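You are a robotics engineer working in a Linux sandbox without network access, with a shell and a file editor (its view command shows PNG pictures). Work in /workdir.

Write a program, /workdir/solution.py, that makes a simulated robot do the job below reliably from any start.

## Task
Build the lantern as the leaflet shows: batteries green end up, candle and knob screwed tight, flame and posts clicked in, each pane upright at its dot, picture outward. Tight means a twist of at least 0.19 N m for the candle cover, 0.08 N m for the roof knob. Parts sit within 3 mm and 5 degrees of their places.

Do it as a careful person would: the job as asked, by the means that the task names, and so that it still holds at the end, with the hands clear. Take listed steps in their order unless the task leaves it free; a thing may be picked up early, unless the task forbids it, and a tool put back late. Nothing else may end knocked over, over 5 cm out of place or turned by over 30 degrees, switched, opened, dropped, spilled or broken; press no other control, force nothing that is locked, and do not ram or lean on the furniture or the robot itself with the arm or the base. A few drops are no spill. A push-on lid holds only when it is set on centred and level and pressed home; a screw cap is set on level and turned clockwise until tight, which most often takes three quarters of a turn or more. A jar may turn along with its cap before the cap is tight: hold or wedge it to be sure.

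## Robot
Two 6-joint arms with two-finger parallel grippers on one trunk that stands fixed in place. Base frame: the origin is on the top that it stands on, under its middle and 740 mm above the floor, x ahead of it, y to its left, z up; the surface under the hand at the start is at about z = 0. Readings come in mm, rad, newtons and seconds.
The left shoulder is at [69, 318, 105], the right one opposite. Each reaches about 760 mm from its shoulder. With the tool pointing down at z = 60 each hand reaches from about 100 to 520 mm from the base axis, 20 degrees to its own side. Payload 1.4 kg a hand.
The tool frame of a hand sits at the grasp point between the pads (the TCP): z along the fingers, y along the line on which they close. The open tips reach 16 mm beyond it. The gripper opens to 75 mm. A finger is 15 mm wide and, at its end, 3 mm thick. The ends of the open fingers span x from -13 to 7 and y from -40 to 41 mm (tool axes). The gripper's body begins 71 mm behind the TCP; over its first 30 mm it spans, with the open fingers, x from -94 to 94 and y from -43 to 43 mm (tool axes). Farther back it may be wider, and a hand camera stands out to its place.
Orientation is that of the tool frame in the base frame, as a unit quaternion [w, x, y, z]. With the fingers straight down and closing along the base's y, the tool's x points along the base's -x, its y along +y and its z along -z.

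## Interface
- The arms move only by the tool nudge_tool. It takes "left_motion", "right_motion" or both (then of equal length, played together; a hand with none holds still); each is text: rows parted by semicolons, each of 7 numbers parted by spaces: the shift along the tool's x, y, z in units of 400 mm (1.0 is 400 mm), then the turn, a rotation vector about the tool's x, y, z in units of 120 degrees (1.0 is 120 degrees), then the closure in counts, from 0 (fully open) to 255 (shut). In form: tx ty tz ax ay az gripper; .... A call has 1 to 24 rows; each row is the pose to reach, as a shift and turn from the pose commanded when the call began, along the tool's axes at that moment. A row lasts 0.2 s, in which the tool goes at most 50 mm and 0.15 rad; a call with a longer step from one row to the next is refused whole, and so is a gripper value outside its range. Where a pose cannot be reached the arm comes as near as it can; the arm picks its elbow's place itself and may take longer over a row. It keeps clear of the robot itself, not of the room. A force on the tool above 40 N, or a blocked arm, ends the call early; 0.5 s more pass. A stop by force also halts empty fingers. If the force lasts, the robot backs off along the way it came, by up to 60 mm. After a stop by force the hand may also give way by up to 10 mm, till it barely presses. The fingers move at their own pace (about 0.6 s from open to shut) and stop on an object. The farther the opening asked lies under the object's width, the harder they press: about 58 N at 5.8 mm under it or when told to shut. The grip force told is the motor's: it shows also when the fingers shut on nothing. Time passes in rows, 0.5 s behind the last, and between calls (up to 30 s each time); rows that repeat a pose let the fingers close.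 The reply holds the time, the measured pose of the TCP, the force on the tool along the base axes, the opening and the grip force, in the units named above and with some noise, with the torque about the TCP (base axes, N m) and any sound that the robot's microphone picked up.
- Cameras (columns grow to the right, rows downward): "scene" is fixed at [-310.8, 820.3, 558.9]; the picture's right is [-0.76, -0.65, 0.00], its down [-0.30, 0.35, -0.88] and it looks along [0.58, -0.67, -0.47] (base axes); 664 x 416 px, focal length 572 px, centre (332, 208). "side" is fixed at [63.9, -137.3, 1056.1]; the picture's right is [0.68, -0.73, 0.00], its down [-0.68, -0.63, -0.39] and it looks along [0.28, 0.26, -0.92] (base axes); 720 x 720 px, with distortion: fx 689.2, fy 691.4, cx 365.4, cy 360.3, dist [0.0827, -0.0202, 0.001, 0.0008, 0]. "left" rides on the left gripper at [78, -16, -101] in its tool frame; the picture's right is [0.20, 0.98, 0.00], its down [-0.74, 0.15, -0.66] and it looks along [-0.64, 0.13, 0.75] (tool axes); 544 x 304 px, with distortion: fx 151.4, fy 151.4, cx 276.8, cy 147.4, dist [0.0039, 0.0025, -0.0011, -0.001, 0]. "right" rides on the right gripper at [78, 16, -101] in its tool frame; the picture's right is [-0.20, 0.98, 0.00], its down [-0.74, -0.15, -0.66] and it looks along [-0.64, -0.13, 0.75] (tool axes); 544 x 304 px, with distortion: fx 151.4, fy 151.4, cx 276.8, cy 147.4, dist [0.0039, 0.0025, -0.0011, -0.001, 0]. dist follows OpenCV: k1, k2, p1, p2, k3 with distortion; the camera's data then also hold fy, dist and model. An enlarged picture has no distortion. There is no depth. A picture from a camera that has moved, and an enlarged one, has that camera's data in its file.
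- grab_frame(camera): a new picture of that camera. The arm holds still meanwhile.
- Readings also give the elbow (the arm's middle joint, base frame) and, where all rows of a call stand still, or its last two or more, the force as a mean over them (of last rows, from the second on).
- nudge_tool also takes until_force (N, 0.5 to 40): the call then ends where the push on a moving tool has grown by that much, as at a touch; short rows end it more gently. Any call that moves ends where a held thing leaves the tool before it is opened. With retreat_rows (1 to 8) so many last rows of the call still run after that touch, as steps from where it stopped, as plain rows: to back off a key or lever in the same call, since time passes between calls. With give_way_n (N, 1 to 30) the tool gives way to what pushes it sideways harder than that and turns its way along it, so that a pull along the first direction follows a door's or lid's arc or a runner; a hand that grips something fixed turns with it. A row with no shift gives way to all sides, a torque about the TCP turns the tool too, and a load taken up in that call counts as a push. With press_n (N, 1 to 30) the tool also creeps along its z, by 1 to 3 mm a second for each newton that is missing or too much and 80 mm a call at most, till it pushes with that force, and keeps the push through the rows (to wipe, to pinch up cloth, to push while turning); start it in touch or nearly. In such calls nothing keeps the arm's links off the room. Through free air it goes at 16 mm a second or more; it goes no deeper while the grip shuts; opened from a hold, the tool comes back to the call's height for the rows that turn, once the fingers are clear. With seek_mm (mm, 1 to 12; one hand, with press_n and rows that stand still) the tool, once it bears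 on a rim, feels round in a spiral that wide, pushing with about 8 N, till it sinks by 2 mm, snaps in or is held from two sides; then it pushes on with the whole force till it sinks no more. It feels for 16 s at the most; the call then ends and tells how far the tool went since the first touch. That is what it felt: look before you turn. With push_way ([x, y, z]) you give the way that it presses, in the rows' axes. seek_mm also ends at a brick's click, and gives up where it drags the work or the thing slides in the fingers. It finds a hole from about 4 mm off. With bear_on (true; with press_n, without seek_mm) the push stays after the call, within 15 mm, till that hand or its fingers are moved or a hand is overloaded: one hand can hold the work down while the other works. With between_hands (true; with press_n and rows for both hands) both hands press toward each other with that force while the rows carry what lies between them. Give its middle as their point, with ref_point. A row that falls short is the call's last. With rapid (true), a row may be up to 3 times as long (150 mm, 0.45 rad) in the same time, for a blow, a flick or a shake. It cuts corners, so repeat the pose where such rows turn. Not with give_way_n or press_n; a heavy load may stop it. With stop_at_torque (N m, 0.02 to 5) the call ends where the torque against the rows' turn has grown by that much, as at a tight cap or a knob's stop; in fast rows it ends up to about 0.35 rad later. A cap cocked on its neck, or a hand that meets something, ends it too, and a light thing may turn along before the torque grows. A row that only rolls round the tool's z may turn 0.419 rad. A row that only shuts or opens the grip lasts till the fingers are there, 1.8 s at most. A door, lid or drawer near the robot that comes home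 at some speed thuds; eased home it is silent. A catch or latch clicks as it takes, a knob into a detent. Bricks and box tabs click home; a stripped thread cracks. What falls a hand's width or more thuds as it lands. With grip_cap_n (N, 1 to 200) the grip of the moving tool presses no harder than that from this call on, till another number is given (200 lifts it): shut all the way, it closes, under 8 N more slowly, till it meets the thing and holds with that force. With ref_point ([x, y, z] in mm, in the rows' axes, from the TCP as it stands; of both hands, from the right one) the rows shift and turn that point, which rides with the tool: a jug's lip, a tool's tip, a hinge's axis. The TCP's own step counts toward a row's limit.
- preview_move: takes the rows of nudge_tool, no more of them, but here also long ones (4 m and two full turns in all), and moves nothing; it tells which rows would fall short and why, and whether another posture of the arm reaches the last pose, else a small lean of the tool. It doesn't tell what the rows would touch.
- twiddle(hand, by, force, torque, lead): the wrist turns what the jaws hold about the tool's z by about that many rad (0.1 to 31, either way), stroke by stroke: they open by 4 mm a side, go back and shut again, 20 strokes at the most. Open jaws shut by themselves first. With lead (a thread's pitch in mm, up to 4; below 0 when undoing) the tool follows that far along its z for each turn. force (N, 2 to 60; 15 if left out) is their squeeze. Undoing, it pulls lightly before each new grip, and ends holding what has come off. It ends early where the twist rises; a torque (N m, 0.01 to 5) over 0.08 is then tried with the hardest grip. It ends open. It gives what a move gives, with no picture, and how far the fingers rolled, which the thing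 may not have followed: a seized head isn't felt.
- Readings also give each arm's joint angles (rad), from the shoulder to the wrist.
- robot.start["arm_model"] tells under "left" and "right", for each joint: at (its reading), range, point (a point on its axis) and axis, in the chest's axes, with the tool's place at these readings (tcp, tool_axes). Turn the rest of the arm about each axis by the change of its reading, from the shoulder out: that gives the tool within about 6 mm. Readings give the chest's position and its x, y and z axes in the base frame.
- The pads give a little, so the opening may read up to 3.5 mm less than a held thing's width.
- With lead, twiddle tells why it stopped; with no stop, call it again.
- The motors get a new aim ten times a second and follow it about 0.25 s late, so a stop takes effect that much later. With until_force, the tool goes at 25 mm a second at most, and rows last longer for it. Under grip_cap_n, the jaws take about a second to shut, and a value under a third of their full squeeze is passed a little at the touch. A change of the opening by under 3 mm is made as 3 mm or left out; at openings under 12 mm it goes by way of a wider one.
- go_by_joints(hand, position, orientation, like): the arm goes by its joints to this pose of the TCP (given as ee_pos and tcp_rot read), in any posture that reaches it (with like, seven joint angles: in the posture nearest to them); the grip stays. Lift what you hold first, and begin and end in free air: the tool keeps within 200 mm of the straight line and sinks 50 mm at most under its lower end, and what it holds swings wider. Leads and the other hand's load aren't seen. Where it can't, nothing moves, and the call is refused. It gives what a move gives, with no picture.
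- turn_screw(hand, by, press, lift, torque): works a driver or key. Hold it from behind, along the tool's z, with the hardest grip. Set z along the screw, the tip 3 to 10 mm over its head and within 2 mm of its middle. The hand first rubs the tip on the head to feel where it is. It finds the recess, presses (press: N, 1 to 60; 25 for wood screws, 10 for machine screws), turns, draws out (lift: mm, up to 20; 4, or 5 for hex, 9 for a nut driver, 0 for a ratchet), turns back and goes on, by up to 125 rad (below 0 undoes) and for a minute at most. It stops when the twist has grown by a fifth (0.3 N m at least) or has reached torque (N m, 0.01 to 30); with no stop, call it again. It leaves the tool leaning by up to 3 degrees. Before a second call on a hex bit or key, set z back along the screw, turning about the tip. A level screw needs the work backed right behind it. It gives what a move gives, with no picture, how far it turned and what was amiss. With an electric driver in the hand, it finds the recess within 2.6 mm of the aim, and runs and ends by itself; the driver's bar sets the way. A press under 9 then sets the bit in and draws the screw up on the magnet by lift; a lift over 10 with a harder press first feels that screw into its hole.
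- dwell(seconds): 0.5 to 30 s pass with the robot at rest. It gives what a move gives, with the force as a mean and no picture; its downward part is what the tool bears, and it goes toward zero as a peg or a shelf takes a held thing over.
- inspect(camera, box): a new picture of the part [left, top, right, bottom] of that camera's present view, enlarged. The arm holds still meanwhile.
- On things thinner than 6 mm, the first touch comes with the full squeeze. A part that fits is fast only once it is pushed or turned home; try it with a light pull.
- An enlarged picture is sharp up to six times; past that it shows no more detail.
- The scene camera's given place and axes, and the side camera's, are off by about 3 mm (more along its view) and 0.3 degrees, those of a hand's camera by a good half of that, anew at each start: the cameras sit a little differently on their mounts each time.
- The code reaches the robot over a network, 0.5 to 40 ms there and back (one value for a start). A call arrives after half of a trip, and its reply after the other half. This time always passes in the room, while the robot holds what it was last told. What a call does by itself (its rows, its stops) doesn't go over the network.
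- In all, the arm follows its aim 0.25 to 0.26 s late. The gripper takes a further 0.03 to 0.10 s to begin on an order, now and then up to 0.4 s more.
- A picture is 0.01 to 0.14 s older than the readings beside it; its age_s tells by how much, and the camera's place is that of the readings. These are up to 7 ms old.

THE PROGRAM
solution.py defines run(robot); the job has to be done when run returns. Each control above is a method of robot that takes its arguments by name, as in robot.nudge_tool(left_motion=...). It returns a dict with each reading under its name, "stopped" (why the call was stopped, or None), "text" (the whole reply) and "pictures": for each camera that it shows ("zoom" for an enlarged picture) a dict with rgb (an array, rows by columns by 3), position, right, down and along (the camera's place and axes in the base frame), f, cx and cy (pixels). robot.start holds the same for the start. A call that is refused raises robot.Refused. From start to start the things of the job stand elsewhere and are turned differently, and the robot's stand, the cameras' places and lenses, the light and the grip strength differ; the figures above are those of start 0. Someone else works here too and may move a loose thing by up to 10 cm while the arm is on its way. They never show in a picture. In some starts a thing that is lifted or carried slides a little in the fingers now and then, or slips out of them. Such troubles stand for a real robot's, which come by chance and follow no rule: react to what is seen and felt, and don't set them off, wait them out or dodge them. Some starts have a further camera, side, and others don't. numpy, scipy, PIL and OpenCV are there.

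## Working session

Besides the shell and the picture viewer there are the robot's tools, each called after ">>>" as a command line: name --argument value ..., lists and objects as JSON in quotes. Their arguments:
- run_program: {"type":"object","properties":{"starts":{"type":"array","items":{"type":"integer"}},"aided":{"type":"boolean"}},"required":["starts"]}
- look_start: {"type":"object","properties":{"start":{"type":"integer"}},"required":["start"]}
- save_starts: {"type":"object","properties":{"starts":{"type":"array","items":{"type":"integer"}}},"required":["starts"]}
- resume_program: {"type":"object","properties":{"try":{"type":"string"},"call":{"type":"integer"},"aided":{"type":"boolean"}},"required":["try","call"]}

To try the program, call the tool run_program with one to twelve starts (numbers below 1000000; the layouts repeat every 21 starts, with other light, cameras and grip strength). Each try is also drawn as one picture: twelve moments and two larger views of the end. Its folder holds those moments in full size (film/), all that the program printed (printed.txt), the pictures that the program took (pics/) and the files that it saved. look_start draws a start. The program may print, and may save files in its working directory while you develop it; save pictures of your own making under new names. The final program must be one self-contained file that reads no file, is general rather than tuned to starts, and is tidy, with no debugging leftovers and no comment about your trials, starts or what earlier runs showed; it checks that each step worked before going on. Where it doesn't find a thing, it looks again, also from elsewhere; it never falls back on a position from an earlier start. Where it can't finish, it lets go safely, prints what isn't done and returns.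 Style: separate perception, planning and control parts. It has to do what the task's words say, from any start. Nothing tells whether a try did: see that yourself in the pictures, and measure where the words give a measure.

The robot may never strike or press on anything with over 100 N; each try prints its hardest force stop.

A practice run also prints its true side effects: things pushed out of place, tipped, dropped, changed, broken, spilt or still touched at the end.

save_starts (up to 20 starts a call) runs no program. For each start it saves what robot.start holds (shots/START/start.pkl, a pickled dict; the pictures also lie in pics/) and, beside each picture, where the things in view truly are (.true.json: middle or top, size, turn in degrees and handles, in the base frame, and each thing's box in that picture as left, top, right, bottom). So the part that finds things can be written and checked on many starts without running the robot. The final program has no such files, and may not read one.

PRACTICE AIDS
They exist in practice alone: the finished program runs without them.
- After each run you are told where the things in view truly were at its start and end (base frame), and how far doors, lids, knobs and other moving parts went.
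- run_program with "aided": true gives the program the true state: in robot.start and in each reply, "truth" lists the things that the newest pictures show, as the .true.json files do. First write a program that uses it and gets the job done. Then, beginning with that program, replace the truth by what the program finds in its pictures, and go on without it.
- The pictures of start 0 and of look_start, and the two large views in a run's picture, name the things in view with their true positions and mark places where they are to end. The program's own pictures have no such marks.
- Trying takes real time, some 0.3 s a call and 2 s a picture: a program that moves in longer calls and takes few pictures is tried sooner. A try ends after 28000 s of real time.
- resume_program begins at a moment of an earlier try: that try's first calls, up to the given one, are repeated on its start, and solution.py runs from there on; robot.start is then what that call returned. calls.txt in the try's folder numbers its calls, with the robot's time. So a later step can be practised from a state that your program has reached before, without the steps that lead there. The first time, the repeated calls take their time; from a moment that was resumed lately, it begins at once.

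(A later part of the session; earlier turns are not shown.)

```bash
cd /workdir && cat src/h_find.py src/l_scout.py
```

```text
# ============================================================================
# Perception: finding things
# ============================================================================

def lying(kind, roll=0.0):
    """A kind on its side, with its middle over the origin."""
    T = turn_y(math.pi / 2) @ turn_z(roll) @ shift(0, 0, -kind.middle[2])
    return shift(0, 0, -apply(T, kind.points)[:, 2].min()) @ T


def on_axis(*heights):
    return np.outer(heights, UP)


class Quarry:
    """How to look for a kind: how many there are, the material that some of its points show, the pitch
    of the search, how it may rest at first and after a fall, and the parts (kind, pose) that it holds."""

    def __init__(self, count, material, keys, pitch, rests=(shift(),), falls=(), load=(), lean=0.002, rise=0.15):
        self.count, self.material, self.keys, self.pitch = count, MATERIAL_INDEX[material], keys, pitch
        self.rests, self.falls, self.load, self.lean, self.rise = list(rests), list(falls), list(load), lean, rise


PANE_SLOTS = {"green": (60, -40), "blue": (-60, 40), "pink": (-60, -40), "yellow": (60, 40)}
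QUARRIES = {
    BASE: Quarry(1, "brown", ring(55, BASE_TOP, count=8), 6),
    ROOF: Quarry(1, "slate", ring(38, 28, count=6), 6),
    FRAME: Quarry(1, "brown", ring(55, 8, count=8), 6, [shift(z=18)], [shift()]),
    COVER: Quarry(1, "wax", on_axis(31, 50), 5, falls=[lying(COVER)]),
    PANE_RACK: Quarry(1, "wood", ring(45, 14, count=8), 9, load=[(PANES[c], shift(x, y, 5)) for c, (x, y) in PANE_SLOTS.items()]),
    POST_RACK: Quarry(1, "wood", ring(22, 19, count=6), 5, load=[(POST, shift(x, 0, 19)) for x in (-78, -26, 26, 78)]),
    BATTERY: Quarry(3, "lime", on_axis(44), 2.5, falls=[lying(BATTERY), shift(z=5)]),
    FLAME: Quarry(1, "orange", on_axis(17), 2.5, [lying(FLAME), shift(z=8)], lean=0.03, rise=3),
    KNOB: Quarry(1, "red", on_axis(18), 3, [shift(z=6), lying(KNOB)], rise=8),
    BAR: Quarry(0, "wood", ring(15, 17, count=4), 7),
    POST: Quarry(0, "brown", on_axis(25, 50, 75, 100), 3.5, [shift(z=19)], [lying(POST)], lean=0.04),
}
LANDMARKS = (BASE, ROOF, FRAME, COVER, PANE_RACK, POST_RACK)
TABLE_RANGE = ((20, 550), (-660, 660))
TABLE_SPOTS = box_corners(range(60, 540, 30), range(-630, 631, 30), (10,))
LEAFLET_SPOTS = box_corners(range(470, 690, 6), range(-450, 450, 6), (0,))
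LEAFLET_REST = turn_z(-math.pi / 2) @ turn_x(-0.425)


class Colours:
    """For each material, how much each pixel of a picture is like it."""

    def __init__(self, view):
        self.view, self.tones = view, view.tones(cv2.GaussianBlur(view.rgb, (0, 0), 1.0))
        self.maps, self.sighted = {}, []

    def at(self, material, points):
        """The likeness at points in the camera's frame; NaN out of view."""
        if material not in self.maps:
            self.maps[material] = np.pad(likeness(self.tones, material, 2.5), 1, constant_values=np.nan)
        view, depth = self.view, np.maximum(points[..., 2], 1e-3)
        u, v = (np.clip(points[..., k] / depth * view.focal[k] + view.centre[k] + 1.5, 0, size + 1).astype(np.int32)
                for k, size in enumerate((view.width, view.height)))
        return self.maps[material][v, u]


def probes(parts, eye, step):
    """Pairs of points just inside and outside the outlines of parts (kind, pose), and the materials inside."""
    rows = []
    for kind, T in parts:
        E = kind.shape.edges(apply(inverse(T), eye))
        E = E[E[:, 10] == 0]
        rows.append(np.column_stack([apply(T, E[:, :3]), E[:, 3:6] @ T[:3, :3].T, E[:, 6:9] @ T[:3, :3].T, E[:, 9]]))
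    E = np.vstack(rows)
    E = E[::1 + len(E) // 120]
    sight = unit(E[:, :3] - eye)
    out = unit(np.cross(E[:, 3:6], sight))
    out *= -np.sign((out * E[:, 6:9]).sum(1))[:, None] * step
    bodies = [(shift(*-eye) @ T, kind.shape.solids, -0.35) for kind, T in parts]
    rim = ~hidden(E[:, :3] + out - eye + (300 if len(parts) == 1 else 0) * sight, bodies)
    return E[rim, :3] - out[rim], E[rim, :3] + out[rim], E[rim, 9].astype(int)


def hunches(colours, eye, parts, spots, pitch, span):
    """For each spot on the table: how well the outlines of parts fit there at best, and at which yaw."""
    reach = max(np.linalg.norm(apply(T, kind.points)[:, :2], axis=1).max() for kind, T in parts)
    yaws = np.linspace(0, span, int(span * reach / pitch / 1.5) + 1, endpoint=False)
    scores = np.zeros((len(spots), len(yaws)))
    cells = np.unique(np.round(unit(spots - eye[:3, 3]) * 3), axis=0, return_inverse=True)[1].ravel()
    for cell in range(cells.max() + 1):
        some = np.flatnonzero(cells == cell)
        middle = spots[some].mean(0)
        origins = apply(inverse(eye), spots[some]).astype(np.float32)[:, None]
        step = max(0.7 * pitch, 2 * norm(middle - eye[:3, 3]) / colours.view.focal[0])
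        for k, yaw in enumerate(yaws):
            inner, outer, materials = probes([(kind, turn_z(yaw) @ T) for kind, T in parts], eye[:3, 3] - middle, step)
            for material in np.unique(materials):
                a, b = (colours.at(material, origins + (side[materials == material] @ eye[:3, :3]).astype(np.float32))
                        for side in (inner, outer))
                scores[some, k] += np.nan_to_num((a - b) / (a + b + 0.25), nan=0.1).clip(-0.1, 0.55).sum(1) / len(materials) / 0.55
    return scores.max(1), yaws[scores.argmax(1)]


class Finder:
    """Searches undistorted pictures for things, enters them in the belief and keeps count of their sightings."""

    def __init__(self, belief, eyes):
        self.belief, self.eyes = belief, eyes
        self.paper, self.covered = np.zeros(len(LEAFLET_SPOTS)), np.zeros(len(TABLE_SPOTS))
        self.settled = False

    # ---- what is known

    def loose(self, kind=None):
        """The things that stand on the table by themselves, the surest first."""
        things = [t for t in self.belief.things if t.parent is None and t.kind in QUARRIES and kind in (None, t.kind) and not t.lost]
        return sorted(things, key=lambda t: -self.merit(t))

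    def merit(self, thing):
        return sum(np.clip(quality - 0.42, -0.15, 0.5) * min(count / 30, 1) for _, quality, count in thing.sightings)

    def sure(self, thing):
        """Whether a thing has shown well from different sides."""
        eyes = np.array([eye for eye, quality, _ in thing.sightings if quality > 0.56]).reshape(-1, 3)
        rays = unit(eyes - apply(self.belief.frame(thing), thing.kind.middle))
        return len(rays) > 1 and (rays @ rays.T).min() < 0.96 and self.merit(thing) > 0.55

    def missing(self):
        return [kind for kind, quarry in QUARRIES.items() if sum(self.sure(t) for t in self.loose(kind)) < quarry.count]

    def overlaps(self, thing, share=0.3):
        """Whether a better known thing takes up the same room."""
        points = apply(self.belief.frame(thing), 0.7 * thing.kind.points + 0.3 * thing.kind.middle)
        for other in self.belief.things:
            root, alike = root_of(other), other.kind is thing.kind
            if root is not thing and not root.lost and root.parent is None and (self.merit(root) >= self.merit(thing) if alike else root.kind in LANDMARKS and self.sure(root)):
                local = apply(inverse(self.belief.frame(other)), points)
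                depth = np.min([solid.distance(local) for solid in other.kind.shape.solids], axis=0)
                if (depth < (9 if alike else -1)).mean() > share:
                    return True
        return False

    # ---- sighting known things

    def fit(self, colours, things):
        """Fits things, with all that they carry. Gives the fit, its gain, and for each thing its quality and its count of edges."""
        parts = [t for t in self.belief.things if root_of(t) in things]
        fit, K = self.eyes.fit(colours.view, parts)
        counts = np.array([[count * (root_of(t) is thing) for t, count in zip(parts, fit.counts)] for thing in things])
        plausible = fit.x @ fit.x < 24 + 5 * len(parts)
        return fit, K, plausible * (counts @ fit.quality) / np.maximum(counts.sum(1), 14), counts.sum(1)

    def note(self, colours, thing, quality, count):
        thing.sightings.append((self.eyes.eye(colours.view.camera)[:3, 3], quality, count))
        trace("sight", thing.kind.name, round(quality, 2), count, self.belief.frame(thing)[:3, 3])
        if quality >= 0.5:
            for part in self.belief.family(thing):
                colours.sighted.append(part)
                if quality > 0.6 and root_of(part).kind is not BASE or len(self.belief.family(thing)) == 1:
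                    self.orient(colours, part)

    def sight(self, colours, thing, least):
        """Fits one thing to a picture and notes how well it showed. Tells whether that was this well."""
        fit, K, (quality,), (count,) = self.fit(colours, [thing])
        if count < 14 * len(fit.counts) or quality < least and not thing.sightings:
            return False
        if quality >= least:
            beyond_doubt = thing.kind in LANDMARKS and quality > 0.72 and count > 60 and fit.x @ fit.x < 12 + 4 * len(fit.counts)
            self.eyes.accept(fit, K, None if beyond_doubt else self.belief.family(thing))
        self.note(colours, thing, quality, count)
        return quality >= least

    def in_view(self, colours, thing):
        parts = self.belief.family(thing)
        points = np.vstack([apply(self.belief.frame(t), t.kind.points[::3]) for t in parts])
        local = apply(inverse(self.eyes.eye(colours.view.camera)), points)
        return (colours.view.inside(colours.view.project(local)) & self.eyes.sees(colours.view.camera, points, parts)).mean() > 0.25

    def take_bearings(self, colours):
        """Corrects the camera's pose by the known landmarks that agree with each other; gives these."""
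        things = [t for t in self.loose() if t.kind in LANDMARKS and self.merit(t) > 0.2 and self.in_view(colours, t)]
        while things:
            fit, K, quality, counts = self.fit(colours, things)
            trace("bearings", "", [t.kind.name for t in things], quality * 100, counts, round(float(fit.x @ fit.x), 1))
            if quality.min() > 0.52 and np.dot(quality - 0.45, counts) > 18:
                self.eyes.accept(fit, K)
                for sighting in zip(things, quality, counts):
                    self.note(colours, *sighting)
                break
            del things[quality.argmin()]
        return things

    def orient(self, colours, thing):
        """Turns the base by its dots, the frame by its stand and a pane by its picture, where the outline cannot tell."""
        camera, T = colours.view.camera, self.belief.frame(thing)
        back = inverse(self.eyes.eye(camera))
        if thing.kind is BASE:
            dots = apply(T, [(x * DOT_REACH, y * DOT_REACH, BASE_TOP) for x, y in SIDES.values()])
            for k, colour in enumerate(SIDES):
                thing.votes += np.roll(np.nan_to_num(colours.at(MATERIAL_INDEX[colour], apply(back, dots))), -k)
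        elif thing.kind is FRAME:
            for k in (0, 1):
                ledges = apply(T @ turn_z(k * math.pi / 2), box_corners(range(-24, 25, 12), (-70, 70), (-14,)))
                thing.votes[k] += np.nansum(colours.at(MATERIAL_INDEX["wood"], apply(back, ledges[self.eyes.sees(camera, ledges)])))
        elif thing.kind in PANES.values():
            side = unit(apply(inverse(back @ T), vec(0, 0, 0)) - thing.kind.middle)[1]
            face = apply(T, box_corners(range(-30, 31, 5), (math.copysign(1.5, side),), range(24, 90, 5)))
            pixels = colours.view.project(apply(back, face[self.eyes.sees(camera, face, [thing])]))
            hues = sample(colours.tones, pixels[colours.view.inside(pixels)])[:, 1:]
            if abs(side) > 0.3 and len(hues) > 150:
                variety = np.mean(np.linalg.norm(hues - np.median(hues, axis=0), axis=1) > 0.3)
                trace("face", thing.kind.name, round(side, 2), round(variety, 2))
                thing.votes[0 if (variety > 0.2) == (side < 0) else 2] += abs(side)
        k = int(thing.votes.argmax())
        self.belief.turn(thing, k * math.pi / 2)
        thing.votes = np.roll(thing.votes, -k)

    # ---- searching

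    def explained(self, colours, kind, keys):
        """Which sets of key points show something of the same colour that has been sighted in this picture."""
        back = inverse(self.eyes.eye(colours.view.camera))
        bodies = [(back @ self.belief.frame(t), t.kind.shape.solids, 2.0) for t in colours.sighted
                  if t in self.belief.things and QUARRIES[kind].material in t.kind.shape.samples[:, 18:]]
        return hidden(3 * apply(back, keys.reshape(-1, 3)), bodies).reshape(keys.shape[:2]).mean(1) > 0.6

    def candidates(self, colours, kind, load, outline, rests):
        """The likeliest poses of a kind with its load, within an outline (x and y ranges), the best first."""
        quarry, eye = QUARRIES[kind], self.eyes.eye(colours.view.camera)
        spots = box_corners(*(np.arange(low, high, quarry.pitch) for low, high in outline), (0,))
        found = []
        for rest in rests:
            level = abs(rest[2, 2]) > 0.999
            keys = apply(rest, quarry.keys)
            keys = keys if level else (keys * UP)[:1]
            like = np.nan_to_num(colours.at(quarry.material, apply(inverse(eye), spots[:, None] + keys)), nan=0.1).mean(1)
            likely = np.argsort(-like)[:min(3000, (like > 0.12).sum())]
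            likely = likely[~self.explained(colours, kind, spots[likely, None] + keys)]
            if len(likely):
                folds = 1 if not level or any(k in PANES.values() for k, _ in load) else 4 if kind is BASE else kind.folds or np.inf
                parts = [(k, rest @ T) for k, T in [(kind, shift())] + load]
                scores, yaws = hunches(colours, eye, parts, spots[likely], quarry.pitch, 2 * math.pi / folds)
                found += [(score, standing(*spot, yaw) @ rest) for score, spot, yaw in zip(scores, spots[likely], yaws) if score > 0.3]
        best = []
        for score, T in sorted(found, key=lambda pair: -pair[0]):
            if all(norm(T[:3, 3] - other[:3, 3]) > max(4 * quarry.pitch, 0.4 * kind.radius) for other in best):
                best.append(T)
                trace("hunch", kind.name, round(score, 2), T[:3, 3])
                if len(best) > quarry.count + 1:
                    break
        return best

    def try_at(self, colours, thing, T):
        """Puts a thing where a camera seems to show it, as unsure as that camera's pose is. Tells whether it fits there."""
        belief, quarry, middle = self.belief, QUARRIES[thing.kind], apply(T, thing.kind.middle)
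        camera = belief.cameras[colours.view.camera]
        if self.explained(colours, thing.kind, apply(T, quarry.keys)[None])[0]:
            return False
        belief.put(thing, T, spreads(300, quarry.rise, quarry.lean, 1), axes=shift(*middle))
        ray = along(middle - belief.frame(camera)[:3, 3], middle)
        belief.pin(thing, camera, ray, vec(0.7 * quarry.pitch, 0.7 * quarry.pitch, *[np.inf] * 4))
        reach = np.linalg.norm((apply(T, thing.kind.points) - middle)[:, :2], axis=1).max()
        belief.pin(thing, camera, shift(*middle), vec(*[np.inf] * 5, min(quarry.pitch / reach, 0.25)))
        return not self.overlaps(thing) and self.sight(colours, thing, 0.58)

    def discover(self, colours, kind):
        """Enters the things of a kind that a picture shows."""
        belief, quarry = self.belief, QUARRIES[kind]
        for T in self.candidates(colours, kind, quarry.load, TABLE_RANGE, quarry.rests):
            thing = belief.add(kind, T, spreads())
            for part, local in quarry.load:
                lean = vec(0.6, 0.6, 0.3, 0.02, 0.02, 0.02) if part is POST else vec(0.6, 0.6, 0.3, 0.05, 0.003, 0.008)
                belief.add(part, T @ local, lean, thing, T @ local).votes[0] = 0.7
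            if not self.try_at(colours, thing, T):
                belief.drop(thing)

    def relocate(self, colours, thing, reach):
        """Searches a picture for a lost thing, this far round its last place."""
        belief, quarry, last = self.belief, QUARRIES[thing.kind], self.belief.frame(thing)
        load = [(t.kind, inverse(last) @ belief.frame(t)) for t in belief.family(thing)[1:]]
        outline = [(max(c - reach, low - 80), min(c + reach, high + 80)) for c, (low, high) in zip(last[:2, 3], TABLE_RANGE)]
        for T in self.candidates(colours, thing.kind, load, outline, quarry.rests + quarry.falls):
            for k in range(4 if thing.kind is BASE else 1):
                before = belief.snapshot()
                thing.sightings, thing.votes = [], np.zeros(4)
                if self.try_at(colours, thing, T @ turn_z(k * math.pi / 2)):
                    thing.lost = False
                    return
                belief.restore(before)

    def take_grey(self, view):
        """Learns the colour that the table top has for a camera."""
        points = box_corners(range(60, 540, 10), range(-400, 500, 10), (0,))
        pixels = view.project(apply(inverse(self.eyes.eye(view.camera)), points[self.eyes.sees(view.camera, points)]))
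        lens = self.eyes.lenses[view.camera]
        lens.table = np.vstack([lens.table, sample(view.rgb, pixels[view.inside(pixels)])])
        if len(lens.table) > 30:
            view.grey = lens.grey = np.log(np.median(lens.table, axis=0) + 8)

    def scan(self, view, reach=0.0):
        """Takes in one picture: sights what is known, gives up what does not show, and searches for what is wanted."""
        if not self.settled:
            self.take_grey(view)
        colours, eye = Colours(view), self.eyes.eye(view.camera)
        done = self.take_bearings(colours)
        for group in (LANDMARKS, [kind for kind in QUARRIES if kind not in LANDMARKS]):
            for thing in self.loose():
                if thing.kind in group and thing not in done and self.in_view(colours, thing):
                    unreal = not self.sight(colours, thing, 0.5) and self.merit(thing) < 0.08
                    if self.settled:
                        thing.lost = unreal and thing.kind is not BAR
                    elif unreal or self.overlaps(thing):
                        self.belief.drop(thing)
            for kind in group:
                if not self.settled and (kind in self.missing() or kind is BAR):
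                    self.discover(colours, kind)
        for thing in self.belief.things:
            if thing.lost and reach:
                self.relocate(colours, thing, reach)
        if not self.settled:
            self.paper += hunches(colours, eye, [(LEAFLET, LEAFLET_REST)], LEAFLET_SPOTS, 14, 0)[0]
        self.covered += self.eyes.sees(view.camera, TABLE_SPOTS) * np.minimum(450 / np.linalg.norm(TABLE_SPOTS - eye[:3, 3], axis=1), 1) ** 2

    def rest(self, thing):
        """Takes in what a thing that has been found rests on."""
        belief, kind, T = self.belief, thing.kind, self.belief.frame(thing)
        middle, toppled = apply(T, kind.middle), tilt_of(T) > 0.7
        if kind is FRAME and T[2, 3] > 9:
            stands = [t for t in belief.things if t.kind is STAND] or [belief.add(STAND, shift(), spreads())]
            belief.put(stands[0], flattened(T), spreads(1, 0.1, 0.002, 0.01))
        elif toppled and not self.on_bar(thing):
            place = standing(*middle[:2], 0, math.atan2(T[1, 2], T[0, 2])) @ lying(kind)
            belief.put(thing, place, spreads(2, 0.4, 0.04, 0.06), axes=shift(*middle))
        elif kind is KNOB and not toppled:
            belief.put(thing, standing(*T[:2, 3], BAR.high[2] * self.on_bar(thing)), spreads(2.5, 0.6, 0.004, 0.01))

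    def on_bar(self, thing):
        """Tells by its place and its height whether a thing rests on a bar; if not, bars are moved off its place."""
        belief, T = self.belief, self.belief.frame(thing)
        middle, low = apply(T, thing.kind.middle), apply(T, thing.kind.points)[:, 2].min()
        offsets = {bar: apply(inverse(belief.frame(bar)), middle)[:2] for bar in self.loose(BAR)}
        over = any((np.abs(offset) < BAR.high[:2]).all() for offset in offsets.values())
        doubt = belief.doubt(thing, None, middle)[2] + 1.5
        if (3 if over else -3) + (low ** 2 - (low - BAR.high[2]) ** 2) / (2 * doubt ** 2) > 0:
            return True
        for bar, offset in offsets.items():
            depth = BAR.high[:2] + thing.kind.radius + 1 - np.abs(offset)
            if depth.min() > 0:
                bar.local = bar.local @ shift(*-np.sign(offset) * depth * (depth == depth.min()))
        return False

    def settle(self):
        """Ends the survey: keeps the best of each kind, and sets up the obstacles round the kit."""
        belief = self.belief
        for kind, quarry in QUARRIES.items():
            for k, thing in enumerate(self.loose(kind)):
                if self.merit(thing) < 0.3 or self.overlaps(thing, 0.04) if kind is BAR else k >= quarry.count:
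                    belief.drop(thing)
        for thing in self.loose():
            self.rest(thing)
        ys = np.concatenate([apply(belief.frame(t), t.kind.corners)[:, 1] for t in self.loose() if t.kind is not BAR])
        low, high = ys.min(), ys.max()
        among = (LEAFLET_SPOTS[:, 1] > low) & (LEAFLET_SPOTS[:, 1] < high)
        sheet = apply(shift(*LEAFLET_SPOTS[np.argmax(self.paper * among)]) @ LEAFLET_REST, LEAFLET.corners * (1.04, 1, 1.02))
        belief.fixtures = FIXTURES + [Solid(np.vstack([sheet - (10, 0, 0), sheet * (0, 1, 1) + (720, 0, 0)]))]
        for edge, way in ((low, -1), (high, 1)):
            belief.fixtures += [Solid(box_corners((130, 720), (edge + way * gap, way * 1500), (0, top))) for gap, top in ((45, 45), (140, 230))]
        self.settled = True


# ============================================================================
# Control: taking the cameras round the table
# ============================================================================

class Scout:
    """Moves the hands' cameras until all things have been found."""

    def __init__(self, belief, eyes, arms):
        self.belief, self.eyes, self.arms = belief, eyes, arms
        self.finder = Finder(belief, eyes)
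        self.fixed = [camera for camera in eyes.lenses if camera not in HANDS]
        self.visits = []

    def study_fingers(self, hand):
        points = apply(self.belief.frame(hand), box_corners((-20, 7), (-55, 55), (-30, 16)))
        self.eyes.study(self.eyes.close_up(hand, points, 5), self.belief.fingers[hand].values(), jolts=False)

    def survey(self):
        """Finds the whole kit."""
        belief, arms, finder = self.belief, self.arms, self.finder
        for hand in HANDS:
            arms.anchor(hand)
            arms.follow(hand, [belief.posture(hand) - vec(0, 0.5, 0, 0, 0, 0), REST], closure=0)
        for hand in HANDS:
            for k, posture in enumerate(SURVEY):
                arms.go(hand, posture * vec(SIDE[hand], 1, 1, 1, SIDE[hand], SIDE[hand]), margin=36)
                finder.scan(self.eyes.panorama(hand))
                if k < 3:
                    self.study_fingers(hand)
            arms.go(hand, REST)
        for camera in self.fixed:
            finder.scan(self.eyes.panorama(camera))
        tried = []
        while finder.missing() and len(tried) < 24:
            doubtful = [t for kind in finder.missing() for t in finder.loose(kind) if not finder.sure(t) and tried.count(t) < 3]
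            tried.append(doubtful[0] if doubtful else None)
            self.peek(apply(belief.frame(tried[-1]), tried[-1].kind.middle) if doubtful else self.least_seen())
        if finder.missing():
            raise Trouble("not found: " + ", ".join(kind.name for kind in finder.missing()))
        finder.settle()

    def least_seen(self, centre=None, reach=160.0):
        """The spot that the cameras have seen least of, near a centre or near any known thing."""
        centres = [self.belief.frame(t)[:3, 3] for t in self.finder.loose() if t.kind is not BAR] if centre is None else [centre]
        beyond = np.maximum(cdist(TABLE_SPOTS, centres or [np.zeros(3)]).min(1) - reach, 0)
        best = np.argmin(self.finder.covered + beyond / 120)
        self.finder.covered += 0.5 * (np.linalg.norm(TABLE_SPOTS - TABLE_SPOTS[best], axis=1) < 70)
        return TABLE_SPOTS[best]

    def go_to_see(self, point, distance, steepness, ignore):
        """Brings a hand's camera to see a point from a side that has not been tried. Tells which hand, if any."""
        belief = self.belief
        earlier = unit(np.reshape([eye for spot, eye in self.visits if norm(spot - point) < 80], (-1, 3)) - point)

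        def wish(offsets):
            lengths, ways = np.linalg.norm(offsets, axis=1), unit(offsets)
            again = np.maximum((ways @ earlier.T).max(1, initial=0) - 0.8, 0)
            return ((lengths - distance) / 90) ** 2 + (np.maximum(steepness - ways[:, 2], 0) / 0.15) ** 2 + 25 * again

        near = "left" if point[1] > 0 else "right"
        for hand in sorted(HANDS, key=lambda h: (belief.held(h) is not None, h != near)):
            goal = viewpoint(self.eyes, hand, [point], wish, Room(belief, hand, other=REST), ignore=ignore, margin=40)
            if goal is not None:
                self.arms.go(OTHER[hand], REST)
                self.arms.go(hand, goal, margin=36)
                self.visits.append((point, self.eyes.eye(hand)[:3, 3]))
                return hand
        return None

    def peek(self, point, reach=0.0):
        """Scans the table round a point."""
        belief = self.belief
        ignore = [t for t in belief.things if root_of(t).lost or norm(apply(belief.frame(t), t.kind.middle) - point) < 30]
        hand = self.go_to_see(point, 280, 0.72, ignore)
        if hand:
            self.finder.scan(self.eyes.panorama(hand), reach)

    def behold(self, thing):
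        """Tells whether a thing shows on its parent, from one of several sides."""
        self.visits = []
        for _ in range(3):
            T = self.belief.frame(thing)
            hand = self.go_to_see(apply(T, thing.kind.middle + 0.3 * thing.kind.high * UP), 200, 0.4, [thing])
            if hand and self.eyes.look([hand], [thing, thing.parent], apply(T, thing.kind.corners), 30).get(thing, 0) >= 0.5:
                return True
        return False

    def recover(self, thing):
        """Finds again a thing on the table that has been moved or has fallen."""
        belief, finder = self.belief, self.finder
        last = belief.frame(thing)[:3, 3] * (1, 1, 0) + 10 * UP
        if thing.kind not in QUARRIES:
            raise Trouble(f"the {thing.kind.name} has fallen and cannot be taken up")
        thing.sightings, finder.covered[:], self.visits = [], 0, []
        belief.jolt(thing)
        for attempt in range(16):
            reach = 135 if attempt < 2 else 260 if attempt < 6 else 900
            if not thing.lost:
                self.peek(apply(belief.frame(thing), thing.kind.middle), reach)
            elif attempt in (2, 6):
                for hand in HANDS:
                    self.arms.go(hand, REST)
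                for camera in self.fixed:
                    finder.scan(self.eyes.panorama(camera), reach)
            else:
                self.peek(self.least_seen(last, reach / 2) if attempt else last, reach)
            if not thing.lost and finder.sure(thing):
                return finder.rest(thing)
        raise Trouble(f"the {thing.kind.name} is not to be found")
```

```bash
cd /workdir && sed -n 1,260p src/i_plan.py
```

```text
# ============================================================================
# Planning: room to move, routes, grips and viewpoints
# ============================================================================

REST = vec(0.0, -0.75, 1.75, 1.1, 0.0, 0.0)

# Read postures of the left arm from which its camera overlooks the table; the right arm's are their mirror images.
SURVEY = np.array([(-0.4, -0.6, 1.8, 1.3, 0.3, -1.2), (-0.9, 0.1, 1.2, 1.2, 0.2, -1.7), (0.1, -0.1, 1.4, 1.3, -0.1, -1.5),
                   (0.7, 0.2, 0.7, 1.3, -0.1, -1.7), (1.4, -0.5, 2.0, 1.2, 0.8, -1.7)])


class Room:
    """The obstacles for one arm, as now believed, with the hand at some opening and perhaps carrying something."""

    FAR, BATCH = 45.0, 300

    def __init__(self, belief, hand, opening=None, load=None, ignore=(), other=None, extra=()):
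        """load is (kind, pose in the tool's frame); other holds postures of the other arm (default: as it stands)."""
        self.foot = belief.foot(hand)
        self.error, self.wariness = belief.joint_error(hand), belief.wariness
        held = belief.held(hand)
        if load is None and held is not None and held not in ignore:
            load = held.kind, held.local
        self.tool_balls = self.filled(hand, belief.opening[hand] if opening is None else opening, load)
        bodies = [(np.eye(4), solid) for solid in belief.fixtures] + list(extra)
        for thing in belief.things:
            if thing not in ignore and thing.parent not in HANDS:
                bodies += [(belief.frame(thing), solid) for solid in thing.kind.shape.solids]
        self.bodies = []
        for T, solid in bodies:
            corners = apply(T, solid.corners)
            self.bodies.append((solid.planes @ inverse(T), corners.min(0), corners.max(0)))
        mate = OTHER[hand]
        other = belief.posture(mate)[None] if other is None else np.reshape(other, (-1, 6))
        carried = belief.held(mate)
        balls = self.filled(mate, belief.opening[mate], carried and (carried.kind, carried.local))
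        centres, radii = arm_balls(belief.foot(mate), other, balls)
        self.mate = centres.reshape(-1, 3), np.tile(radii, len(other))
        if len(other):
            self.mate = self.coarse(*self.mate)

    @staticmethod
    def filled(hand, opening, load):
        balls = hand_balls(hand, opening)
        if load:
            points = apply(load[1], load[0].points)
            balls = np.vstack([np.column_stack([points, np.ones(len(points))]), balls])
        return balls

    @staticmethod
    def coarse(centres, radii):
        """Fewer, larger balls in place of the small ones."""
        small = radii < 14
        cells = np.unique(np.round(centres[small] / 24), axis=0) * 24
        return np.vstack([cells, centres[~small]]), np.concatenate([np.full(len(cells), 20.0), radii[~small]])

    def slack(self, Q):
        """How far postures stay inside the joints' ranges."""
        read = Q - self.error
        return np.nan_to_num(np.minimum(read - JOINT_LOW, JOINT_HIGH - read).min(-1), nan=-9.0)

    def clearance(self, Q, floor=1.0):
        """For a stack of postures: the least distance to anything, up to FAR; that to the table counts times floor."""
        Q = np.reshape(Q, (-1, 6))
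        if len(Q) > self.BATCH:
            return np.concatenate([self.clearance(Q[at:at + self.BATCH], floor) for at in range(0, len(Q), self.BATCH)])
        centres, radii = arm_balls(self.foot, Q, self.tool_balls)
        fixed = len(LINK_BALLS[0]) + 1
        points, radii = centres[:, :-fixed].reshape(-1, 3), np.tile(radii[:-fixed], len(Q))
        gaps = np.minimum(self.gaps(points, radii), (points[:, 2] - radii) * floor).reshape(len(Q), -1)
        gaps[:, 1 - len(LINK_BALLS[1]):] *= 3
        least, folded = gaps.min(1), Q[:, 2] > 1.4
        if folded.any():
            least[folded] = np.minimum(least[folded], self.own_gap(Q[folded]))
        return least

    def own_gap(self, Q):
        """How far the hand stays from its own shoulder and upper arm, as the robot's guard reckons it from its readings."""
        if len(Q) > self.BATCH:
            return np.concatenate([self.own_gap(Q[at:at + self.BATCH]) for at in range(0, len(Q), self.BATCH)])
        centres, radii = arm_balls(self.foot, Q - self.error, self.tool_balls)
        own, tool = len(LINK_BALLS[0]) + len(LINK_BALLS[1]), len(self.tool_balls)
        gaps = np.linalg.norm(centres[:, :tool, None] - centres[:, None, -own:], axis=-1) - radii[:tool, None] - radii[-own:]
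        return gaps.min((1, 2)) + 3 - self.wariness

    def gaps(self, points, radii):
        """For each ball: the distance to the nearest body or to the other arm, up to FAR."""
        gaps, reach = np.full(len(points), self.FAR), radii + self.FAR
        top, bottom = points + reach[:, None], points - reach[:, None]
        extent = bottom.min(0), top.max(0)
        for planes, low, high in self.bodies:
            if (extent[0] < high).all() and (extent[1] > low).all():
                near = np.flatnonzero((bottom[:, 2] < high[2]) & (bottom[:, 0] < high[0]) & (top[:, 0] > low[0]))
                near = near[(bottom[near, 1] < high[1]) & (top[near, 1] > low[1])]
                if len(near):
                    gaps[near] = np.minimum(gaps[near], (points[near] @ planes[:, :3].T + planes[:, 3]).max(1) - radii[near])
        others, sizes = self.mate
        near = ((others + sizes[:, None] > extent[0]) & (others - sizes[:, None] < extent[1])).all(1)
        if near.any():
            gaps = np.minimum(gaps, (cdist(points, others[near]) - sizes[near]).min(1) - radii - 10)
        return gaps


TRAVEL = vec(380, 380, 330, 230, 170, 110)


def travel(a, b):
    """About how far the hand goes between postures."""
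    return np.linalg.norm((a - b) * TRAVEL, axis=-1)


def route(room, start, goal, margin=26.0):
    """Postures from start to goal whose straight joins keep clear; None if there are none."""
    ends = np.array([start, goal])
    floor = 0.36
    tight = room.clearance(ends, floor)

    def clear(Q):
        need = np.minimum(margin, (np.minimum(0.7 * tight, tight) - 1 + 0.16 * travel(Q[:, None], ends)).min(1))
        return room.clearance(Q, floor) >= need

    def joined(a, b):
        Q = np.linspace(a, b, int(travel(a, b) / 14) + 3)[1:-1]
        return clear(Q[len(Q) // 8::4]).all() and clear(Q).all()

    if joined(start, goal):
        return ends
    rng = np.random.default_rng(0)
    lifts = [vec(0, -up, -bend, 0.6 * bend, 0, 0) for up in (0.12, 0.25, 0.45, 0.7) for bend in (-0.5 * up, 0, 0.7 * up)]
    nodes = [q + lift for q in (start, goal, (start + goal) / 2) for lift in lifts]
    nodes += [np.concatenate([q[:1], REST[1:4], q[4:]]) for q in ends]
    for spread in (0.0, 0.15, 0.35, 0.7):
        drawn = [nodes[k] + spread * rng.standard_normal(6) for k in rng.integers(len(nodes), size=50 if spread else 0)]
        drawn += [q + 0.4 * spread * rng.standard_normal(6) for q in ends for _ in range(12 if spread else 0)]
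        Q = np.clip(nodes + drawn, JOINT_LOW + room.error + 0.03, JOINT_HIGH + room.error - 0.03)
        Q = np.vstack([ends, Q[clear(Q)]])
        cost, known = travel(Q[:, None], Q) + 40, set()
        for _ in range(260):
            distance, before = dijkstra(cost, indices=0, return_predecessors=True)
            if not np.isfinite(distance[1]):
                break
            path = [1]
            while path[0]:
                path.insert(0, before[path[0]])
            steps = [step for step in zip(path, path[1:]) if step not in known]
            if not steps:
                return Q[path]
            if joined(*Q[list(steps[0])]):
                known.add(steps[0])
            else:
                cost[steps[0]] = cost[steps[0][::-1]] = 0
    return None


def grip_pose(point, bite, tilt):
    """The tool's pose in a part's frame; a positive tilt takes the camera's side down."""
    return shift(*point) @ turn_y(-tilt) @ DOWNWARD @ shift(*-pad_point(bite))


def lies(kind, T):
    """Whether a thing at T lies low on the table."""
    return T[2, 3] < 9 if kind is FRAME else tilt_of(T) > 0.7


def grips_of(kind, low):
    """All grips of a kind, as poses of the tool in its frame, leaving out those that its symmetry gives."""
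    holds, tilts = (kind.low_holds, kind.low_tilts) if low else (kind.holds, kind.tilts)
    sides = (0, math.pi) if kind.folds == 1 else (0,)
    return np.array([turn_z(side) @ grip_pose(point, bite, tilt * DEG) for side in sides for point, bite in holds for tilt in tilts])


def grips_for(belief, thing):
    """The grips in which a thing can be carried from where it is."""
    if thing.parent in HANDS:
        return inverse(thing.local)[None]
    return grips_of(thing.kind, lies(thing.kind, belief.frame(thing)))


def likenesses(kind):
    """The turns about its z that leave a kind alike."""
    count = kind.folds or 24
    return turns(2, np.arange(count) * 2 * math.pi / count)


def levelled(kind, T):
    """The same pose, but with a lying round thing rolled so that its y is level."""
    return along(T[:3, 2], T[:3, 3], UP) if kind.folds == 0 and tilt_of(T) > 0.7 else T


def raised(foot, tools, heights, straight=16.0):
    """Tool poses higher up; close to the arm's foot they slant away from it beyond the straight part."""
    tools, heights = np.array(tools), np.asarray(heights, float)[..., None]
    out, across = (tools[..., :3, 3] - foot[:3, 3]) * (1, 1, 0), tools[..., :3, 1]
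    slant = unit(out) * np.clip((130 - np.linalg.norm(out, axis=-1, keepdims=True)) / 80, 0, 0.7)
    slant -= across * (slant * across).sum(-1, keepdims=True)
    tools[..., :3, 3] += heights * UP + np.maximum(heights - straight, 0) * slant
    return tools


RISKY = 25.0


def rate(room, tools, straight, lift=0.0, least=1.5, push=0.0):
    """The cost of working at each tool pose: the tool has to rise so far straight up, and to the lift with a lean at most.

    It also has to push down with so many newtons. A pose with a little less room than the least is RISKY: a last resort.
    """
    shape, top = np.shape(tools)[:-2], raised(room.foot, tools, np.maximum(lift, straight), straight)
    stack = np.array([postures(room.foot, shift(0, 0, share * straight) @ tools) for share in (0, 0.5, 1)])
    slack = room.slack(stack).min(0)
    cost = np.full(len(slack), np.inf)
    able = np.flatnonzero((slack > 0.05) & (stack[:, :, 2].min(0) > 0.5))
    if len(able):
        Q, above = stack[0, able], eased_postures(room.foot, top.reshape(-1, 4, 4)[able], room.error)
        gap = np.where(room.slack(above) > 0.02, room.clearance(Q), -np.inf)
        free, pushing = gap > least - 2, Q + bends(room.foot, Q, np.reshape(tools, (-1, 4, 4))[able, :3, 3], push)
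        if free.any():
            gap[free] = np.minimum(gap[free], room.clearance(above[free]))
        if free.any() and push:
            gap[free] = np.minimum(gap[free], room.own_gap(pushing[free]))
        comfort = 2 * np.maximum(1 - slack[able] / 0.25, 0) ** 2 + np.maximum(1 - room.slack(above) / 0.25, 0) ** 2
        comfort += 6 * np.maximum(-room.slack(pushing), 0)
        comfort += 0.25 * Q[:, 4] ** 2 + 0.08 * Q[:, 5] ** 2 + 1.5 * np.maximum(1.1 - Q[:, 2], 0) ** 2
        comfort += 2 * np.maximum(1 - (stack[:, able, 2].min(0) - 0.5) / 0.25, 0) ** 2
        comfort += 3 * np.maximum(1 - (gap - least) / 9, 0) ** 2 + (gap < least) * (RISKY + 8 * (least - gap.clip(-9, 9)))
        cost[able] = np.where(gap > least - 2, comfort, np.inf)
    return cost.reshape(shape)


VIEW_POSTURES = np.random.default_rng(2).uniform((-1.9, -0.7, 0.6, -1.35, -1.25, -1.8), (1.9, 1.3, 2.7, 1.35, 1.25, 1.8), (70000, 6))


def viewpoint(eyes, hand, points, wish, room, screens=((), ()), ignore=(), margin=30.0):
    """A posture from which a hand's camera sees the points; wish(offsets of the eye) gives the cost of each place.

    screens holds further balls that block the view.
    """
    belief, lens = eyes.belief, eyes.lenses[hand]
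    now = belief.posture(hand)
    Q = np.vstack([now, VIEW_POSTURES])
    mount = inverse(belief.frame(hand)) @ eyes.eye(hand)
    cameras = link_frames(room.foot, Q)[-1] @ mount
    middle = np.mean(points, axis=0)
    local = np.einsum("nji,nj->ni", cameras[:, :3, :3], middle - cameras[:, :3, 3])
    cost = wish(cameras[:, :3, 3] - middle) + travel(Q, now) / 900 + 0.8 * (1 - unit(local)[:, 2]) + 0.25
    cost[0] -= 0.45
    order = np.flatnonzero(lens.inside(lens.project(local), 35))
    order = order[np.argsort(cost[order])[:900]]
    own = [(inverse(mount) @ shift(0, side * FULL_OPENING / 2, 0), FINGER_KINDS[side].shape.solids, 9.0) for side in (-1, 1)]
    order = order[~hidden(local[order], own + [(inverse(mount), PALM, 12.0)])]
    things = [(belief.frame(t), t.kind.shape.solids) for t in belief.things if t.parent not in HANDS and t not in ignore]
    for point in points:
        bodies = [(shift(*-point) @ T, solids, 1.0) for T, solids in things]
        balls = np.reshape(screens[0], (-1, 3)) - point, np.asarray(screens[1], float)
        cost[order] += 3.0 / len(points) * hidden(cameras[order, :3, 3] - point, bodies, balls)
    order = order[np.argsort(cost[order])]
    for at in range(0, len(order), 60):
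        batch = order[at:at + 60]
```

```bash
cd /workdir && sed -n 261,510p src/i_plan.py
```

```text
        free = room.clearance(Q[batch]) >= margin
        if free.any():
            return Q[batch[free][0]]
    return None


class Seat:
    """Where a part belongs: its pose on a parent, and how it is made fast there.

    mouths are the heights over that pose at which it enters an opening, the highest first, and play is how
    well it has to be aimed at them; marks are the things that show where the seat is; twist, in N m, and
    pitch are for a thread.
    """

    def __init__(self, kind, parent, local, mouths=(0.0,), play=1.0, marks=(), clicks=False, twist=0.0, pitch=0.0, name=None):
        self.kind, self.name, self.parent, self.local = kind, name or kind.name, parent, local
        self.mouths, self.play, self.marks = mouths, play, list(marks)
        self.clicks, self.twist, self.pitch = clicks, twist, pitch
        self.push = 33.0 if clicks else 50 * twist
        self.occupant, self.fast, self.moves = None, False, []

    def place(self, belief):
        return belief.frame(self.parent) @ self.local


def open_for(kind):
    return min(kind.width + 18, FULL_OPENING)


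def release_for(kind):
    return min(kind.width + 9, FULL_OPENING)


def hover_for(kind, T, tools):
    """How far above these tool poses the fingertips are clear of a thing at T."""
    return np.maximum(apply(T, kind.points)[:, 2].max() - tools[..., 2, 3] + 30, 36)


SKEWS = (0, -15, 15, -30, 30, -42, 42, -52, 52, -60, 60, -66, 66)


def gripping(kind, T, skews=(0,)):
    """The tool's poses on a thing at T, by its likenesses and its grips; a lying round thing may also be met askew."""
    level, ways, grips = levelled(kind, T), likenesses(kind), grips_of(kind, lies(kind, T))
    if level is T:
        return T @ ways[:, None] @ grips
    hold = apply(level, kind.holds[0][0])
    return np.array([about(hold, turn_z(skew * DEG)) @ level @ way @ grips for skew in skews for way in ways[::len(ways) // 2]])


def grasp_costs(belief, hand, thing, tools, push=0.0):
    """The cost of coming down on a thing at these tool poses, and the opening for it: an unusual one only where room is short.

    Poses like those that have been tried on it cost more.
    """
    lift, usual, trials = hover_for(thing.kind, belief.frame(thing), tools), open_for(thing.kind), []
    again = sum(2 * (np.linalg.norm((tools - T)[..., :3, :] * (1, 1, 1, 0.01), axis=(-2, -1)) < 0.35) for T in thing.tried)
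    for opening in (usual, release_for(thing.kind), min(usual + 7, FULL_OPENING)):
        trials.append((rate(Room(belief, hand, opening, other=REST), tools, 16, lift, push=push) + again, opening))
        if trials[-1][0].min() < RISKY:
            break
    return min(trials, key=lambda trial: trial[0].min())


def pick_costs(belief, hand, thing, skews=(0,), push=0.0):
    """For each grip of a thing: the least cost of taking it so, and that grip as the thing now stands."""
    if thing.parent in HANDS:
        return vec(0 if thing.parent == hand else np.inf), grips_for(belief, thing)
    T = belief.frame(thing)
    tools = gripping(thing.kind, T, skews)
    cost = grasp_costs(belief, hand, thing, tools, push)[0] + 12 * np.abs(tools[..., :3, 1] @ T[:3, 2])
    return cost.min(0), inverse(T) @ tools[cost.argmin(0), np.arange(cost.shape[1])]


def place_costs(room, seat, grips, places):
    """For places of a seat (any leading axes), likenesses and grips: the cost of seating the part."""
    turned = np.asarray(places)[..., None, None, :, :] @ likenesses(seat.kind)[:, None]
    tools, height = turned @ grips, seat.mouths[0]
    lever = tools[..., :2, 3] - tools[..., :2, :3] @ WRIST_TO_TCP - turned[..., :2, 3]
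    cost = rate(room, tools, height + 7, max(height + 14, 36), push=seat.push) + 0.6 * (lever ** 2).sum(-1) / 150 ** 2
    return np.where(seat.twist * (grips[:, 2, 2] + 0.74) > 0, np.inf, cost)


def seat_costs(belief, hand, thing, seat, grips):
    """For each of these grips of a thing: the least cost of seating it so."""
    room = Room(belief, hand, release_for(thing.kind), ignore=[thing], other=REST)
    return place_costs(room, seat, grips, seat.place(belief)).min(0)


def turn_costs(belief, thing, seat):
    """For each likeness of a held thing: the cost of seating it turned so, with less to spare than a plan has."""
    room, top = Room(belief, thing.parent, release_for(thing.kind), ignore=[thing], other=REST), seat.mouths[0]
    tools = seat.place(belief) @ likenesses(thing.kind) @ inverse(thing.local)
    return rate(room, tools, top + 2, top + 14, -3, seat.push) + 0.1 * np.abs(np.nan_to_num(postures(room.foot, tools)[:, 5]))


def plan_transfer(belief, thing, seat):
    """The best way to bring a thing to its seat in one grip: cost, hand and grip."""
    plans = []
    for hand in HANDS:
        cost, grips = pick_costs(belief, hand, thing)
        if np.isfinite(cost).any():
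            cost = cost + seat_costs(belief, hand, thing, seat, grips_for(belief, thing))
        plans.append((cost.min(), hand, grips[cost.argmin()]))
    return min(plans, key=lambda plan: plan[0])


def plan_regrip(belief, thing, seat):
    """The best way to take hold of a thing in its seat: cost, hand and grip."""
    plans = [(cost.min(), hand, grips[cost.argmin()]) for hand in HANDS for cost, grips in [pick_costs(belief, hand, thing, push=seat.push)]]
    return min(plans, key=lambda plan: plan[0])


def free_spots(belief, area, radius, ignore, pitch):
    """Places on the table, inside the area's outline, with a free circle of this radius: the roomiest in each square of a pitch."""
    low, high = area.corners.min(0) - radius - 20, area.corners.max(0) + radius + 20
    x, y = np.meshgrid(np.arange(low[0], high[0], 3), np.arange(low[1], high[1], 3))
    spots, room = np.column_stack([x.ravel(), y.ravel(), np.zeros(x.size)]), Room(belief, "left", ignore=ignore, other=REST)
    gaps = np.min([room.gaps(spots + z * UP, np.zeros(len(spots))) for z in (7, 22)], 0)
    free = 3 * distance_transform_edt(gaps.reshape(x.shape) > 1.5).ravel()
    order = np.argsort(-free)
    spots = spots[order[(free[order] > radius + 8) & (area.distance(spots[order]) <= 0)]]
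    return spots[np.unique(spots // pitch, axis=0, return_index=True)[1]]


def on_table(kind, attitude):
    """A turned kind, raised or lowered so that it just touches the table."""
    return shift(0, 0, 0.3 - apply(attitude, kind.points)[:, 2].min()) @ attitude


def table_poses(belief, thing, area, radius):
    """Poses on the table, turned all ways, with a free circle of this radius for a thing."""
    spots = free_spots(belief, area, radius, [thing], 45)
    return np.reshape([shift(*spot) @ turns(2, np.arange(12) * math.pi / 6) for spot in spots], (-1, 4, 4))


def plan_stopover(belief, thing, seat, area):
    """The best way to set a thing down elsewhere so that a second grip seats it: cost, hand, grip and the tool's pose there.

    A thing that can stand is stood up; it may be let go of with a lean from which it rights itself.
    """
    kind, low = thing.kind, thing.kind in (FLAME, POST)
    rest = on_table(kind, lying(kind) if low else shift())
    if low:
        attitudes, leans = [rest, rest @ turn_z(math.pi)], np.zeros(2)
    else:
        leans = vec(0, -0.3, 0.3, -0.6, 0.6) if tilt_of(belief.frame(thing)) > 0.7 else vec(0)
        attitudes = [on_table(kind, turn_y(lean * math.atan2(kind.radius, kind.middle[2]))) for lean in leans]
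    places = table_poses(belief, thing, area, max(apply(rest, kind.points)[:, 0].max(), kind.radius, 25) + 10)
    rooms = {hand: Room(belief, hand, open_for(kind), ignore=[thing], other=REST) for hand in HANDS}
    if not len(places):
        return np.inf, None, None, None

    def costs(hand, tools, before):
        cost, useful = np.full(tools.shape[:-2], np.inf), np.isfinite(before)
        cost[..., useful] = rate(rooms[hand], tools[..., useful, :, :], 16, 40) + before[useful]
        return cost

    seconds, again = grips_of(kind, lies(kind, rest)), gripping(kind, rest)
    again = places[:, None, None] @ again[::1 + len(again) // 8]
    onward = np.min([costs(hand, again, seat_costs(belief, hand, thing, seat, seconds)) for hand in HANDS], (0, 2, 3))
    tools, plans = (places[:, None] @ np.array(attitudes))[:, :, None] @ grips_for(belief, thing), []
    for hand in HANDS:
        taking, grips = pick_costs(belief, hand, thing, SKEWS)
        cost = costs(hand, tools, taking) + onward[:, None, None] + 2 * np.abs(leans)[:, None]
        best = np.unravel_index(cost.argmin(), cost.shape)
        plans.append((cost[best], hand, grips[best[2]], tools[best]))
    return min(plans, key=lambda plan: plan[0])


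def plan_rest(belief, thing, attitude, grips, area):
    """The best place to rest a held thing in this attitude, with room for these other grips: cost and the tool's pose there."""
    places = table_poses(belief, thing, area, thing.kind.radius + 20) @ on_table(thing.kind, attitude)
    tools = places[:, None] @ np.array([inverse(thing.local)] + grips)
    cost = rate(Room(belief, thing.parent, release_for(thing.kind), ignore=[thing], other=REST), tools, 10, 40, least=0).max(1)
    return (cost.min(), tools[cost.argmin(), 0]) if len(places) else (np.inf, None)


def slide_path(start, goal):
    """Poses of the lantern on its way over the table: first shifted, then turned."""
    move, turn = goal[:3, 3] - start[:3, 3], wrap(yaw_of(goal) - yaw_of(start))
    shifts = [shift(*share * move) @ start for share in np.linspace(0, 1, int(norm(move) / 9) + 2)]
    return np.array(shifts + [shifts[-1] @ turn_z(a) for a in np.linspace(0, turn, int(abs(turn) / 0.08) + 2)[1:]])


def crowding(belief, base):
    """The last pane ends all sliding of the lantern: the cost of its then standing where its roof would bar the way to the knob."""
    if sum(t.kind in PANES.values() for t in belief.family(base)) < len(PANES) - 1:
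        return 0.0
    roof = belief.add(ROOF, belief.frame(base) @ shift(0, 0, POST_TOP), spreads(), base)
    costs = [pick_costs(belief, hand, t)[0].min() for t in belief.things if t.kind is KNOB for hand in HANDS]
    belief.drop(roof)
    return 6.0 * (min(costs, default=0) > 8)


def plan_lantern(belief, base, thing, seat, area):
    """The best pose to slide the lantern to so that a thing can be seated in one grip: cost and pose."""
    kind, B = thing.kind, belief.frame(base)
    parts = [t for t in belief.things if root_of(t) is base]
    spots = np.vstack([B[:3, 3], free_spots(belief, area, BASE.radius - 4, parts, 36)])
    goals = [standing(x, y, 0, yaw_of(B) + a * DEG) for x, y, _ in spots for a in range(-165, 181, 15)]
    goals += [shift(x, y) @ B @ turn_z(a * DEG) for x in (-40, 0, 40) for y in (-40, 0, 40) for a in (-30, -15, 0, 15, 30)]
    goals = np.array([G for G in goals if norm(G[:3, 3] - B[:3, 3]) < 170])
    effort = np.array([0.5 + d / 90 + 0.25 * a for d, a in (gap_between(B, G) for G in goals)])
    cost, before, plans = np.full(len(goals), np.inf), base.local, [(np.inf, None)]
    for hand in HANDS:
        base.local = shift(0, 0, -1000)
        taking, base.local = pick_costs(belief, hand, thing)[0], before
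        best = np.flatnonzero(np.isfinite(taking))
        if len(best):
            room = Room(belief, hand, release_for(kind), ignore=parts + [thing], other=REST)
            there = place_costs(room, seat, grips_for(belief, thing)[best], goals @ inverse(B) @ seat.place(belief))
            cost = np.minimum(cost, (there.min(1) + taking[best]).min(1))
    room = Room(belief, "left", ignore=parts, other=REST)
    rim = np.vstack([apply(turn_z(k * math.pi / 2), [(x, 70, z) for x in range(-70, 70, 7) for z in (7, 22)]) for k in range(4)])
    for k in np.argsort(cost + effort)[:400]:
        if len(plans) > 60 or cost[k] + effort[k] >= min(plan[0] for plan in plans):
            break
        points = np.vstack([apply(T, rim) for T in slide_path(B, goals[k])])
        gaps = room.gaps(points, np.zeros(len(points))).reshape(-1, len(rim)).min(1)
        if gaps.min() >= min(3, gaps[0] - 1):
            base.local, narrow = goals[k], max(min(10, gaps[0] - 1) - gaps.min(), 0)
            plans.append((plan_transfer(belief, thing, seat)[0] + crowding(belief, base) + effort[k] + narrow / 2, goals[k]))
            base.local = before
    return min(plans, key=lambda plan: plan[0])


def plan_slide(belief, base, handles, goal):
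    """The grip that slides the lantern farthest toward a pose: hand, handle, grip and the lantern's poses on the way."""
    path = slide_path(belief.frame(base), goal)
    motions = path @ inverse(path[0])
    parts = [t for t in belief.things if root_of(t) is base]
    plans = [(np.inf, None, None, None, None)]
    for hand, handle in itertools.product([hand for hand in HANDS if not belief.held(hand)], handles):
        T, opening = belief.frame(handle), open_for(handle.kind)
        tools = gripping(handle.kind, T).reshape(-1, 4, 4)
        lift = hover_for(handle.kind, T, tools)
        first = rate(Room(belief, hand, opening, other=REST), tools, 16, lift) + 2 * (1 + tools[:, 2, 2])
        room = Room(belief, hand, opening, ignore=parts, other=REST)
        for k in np.argsort(first)[:12]:
            if np.isfinite(first[k]):
                costs = rate(room, motions @ tools[k], 16, lift[k])
                count = int(np.argmin(np.append(costs < 4, False)))
                if count > 2:
                    cost = first[k] + costs[count - 1] + (count < len(path)) * (3 + 6 * (1 - count / len(path)))
                    plans.append((cost, hand, handle, inverse(T) @ tools[k], path[:count]))
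    return min(plans, key=lambda plan: plan[0])[1:]
```

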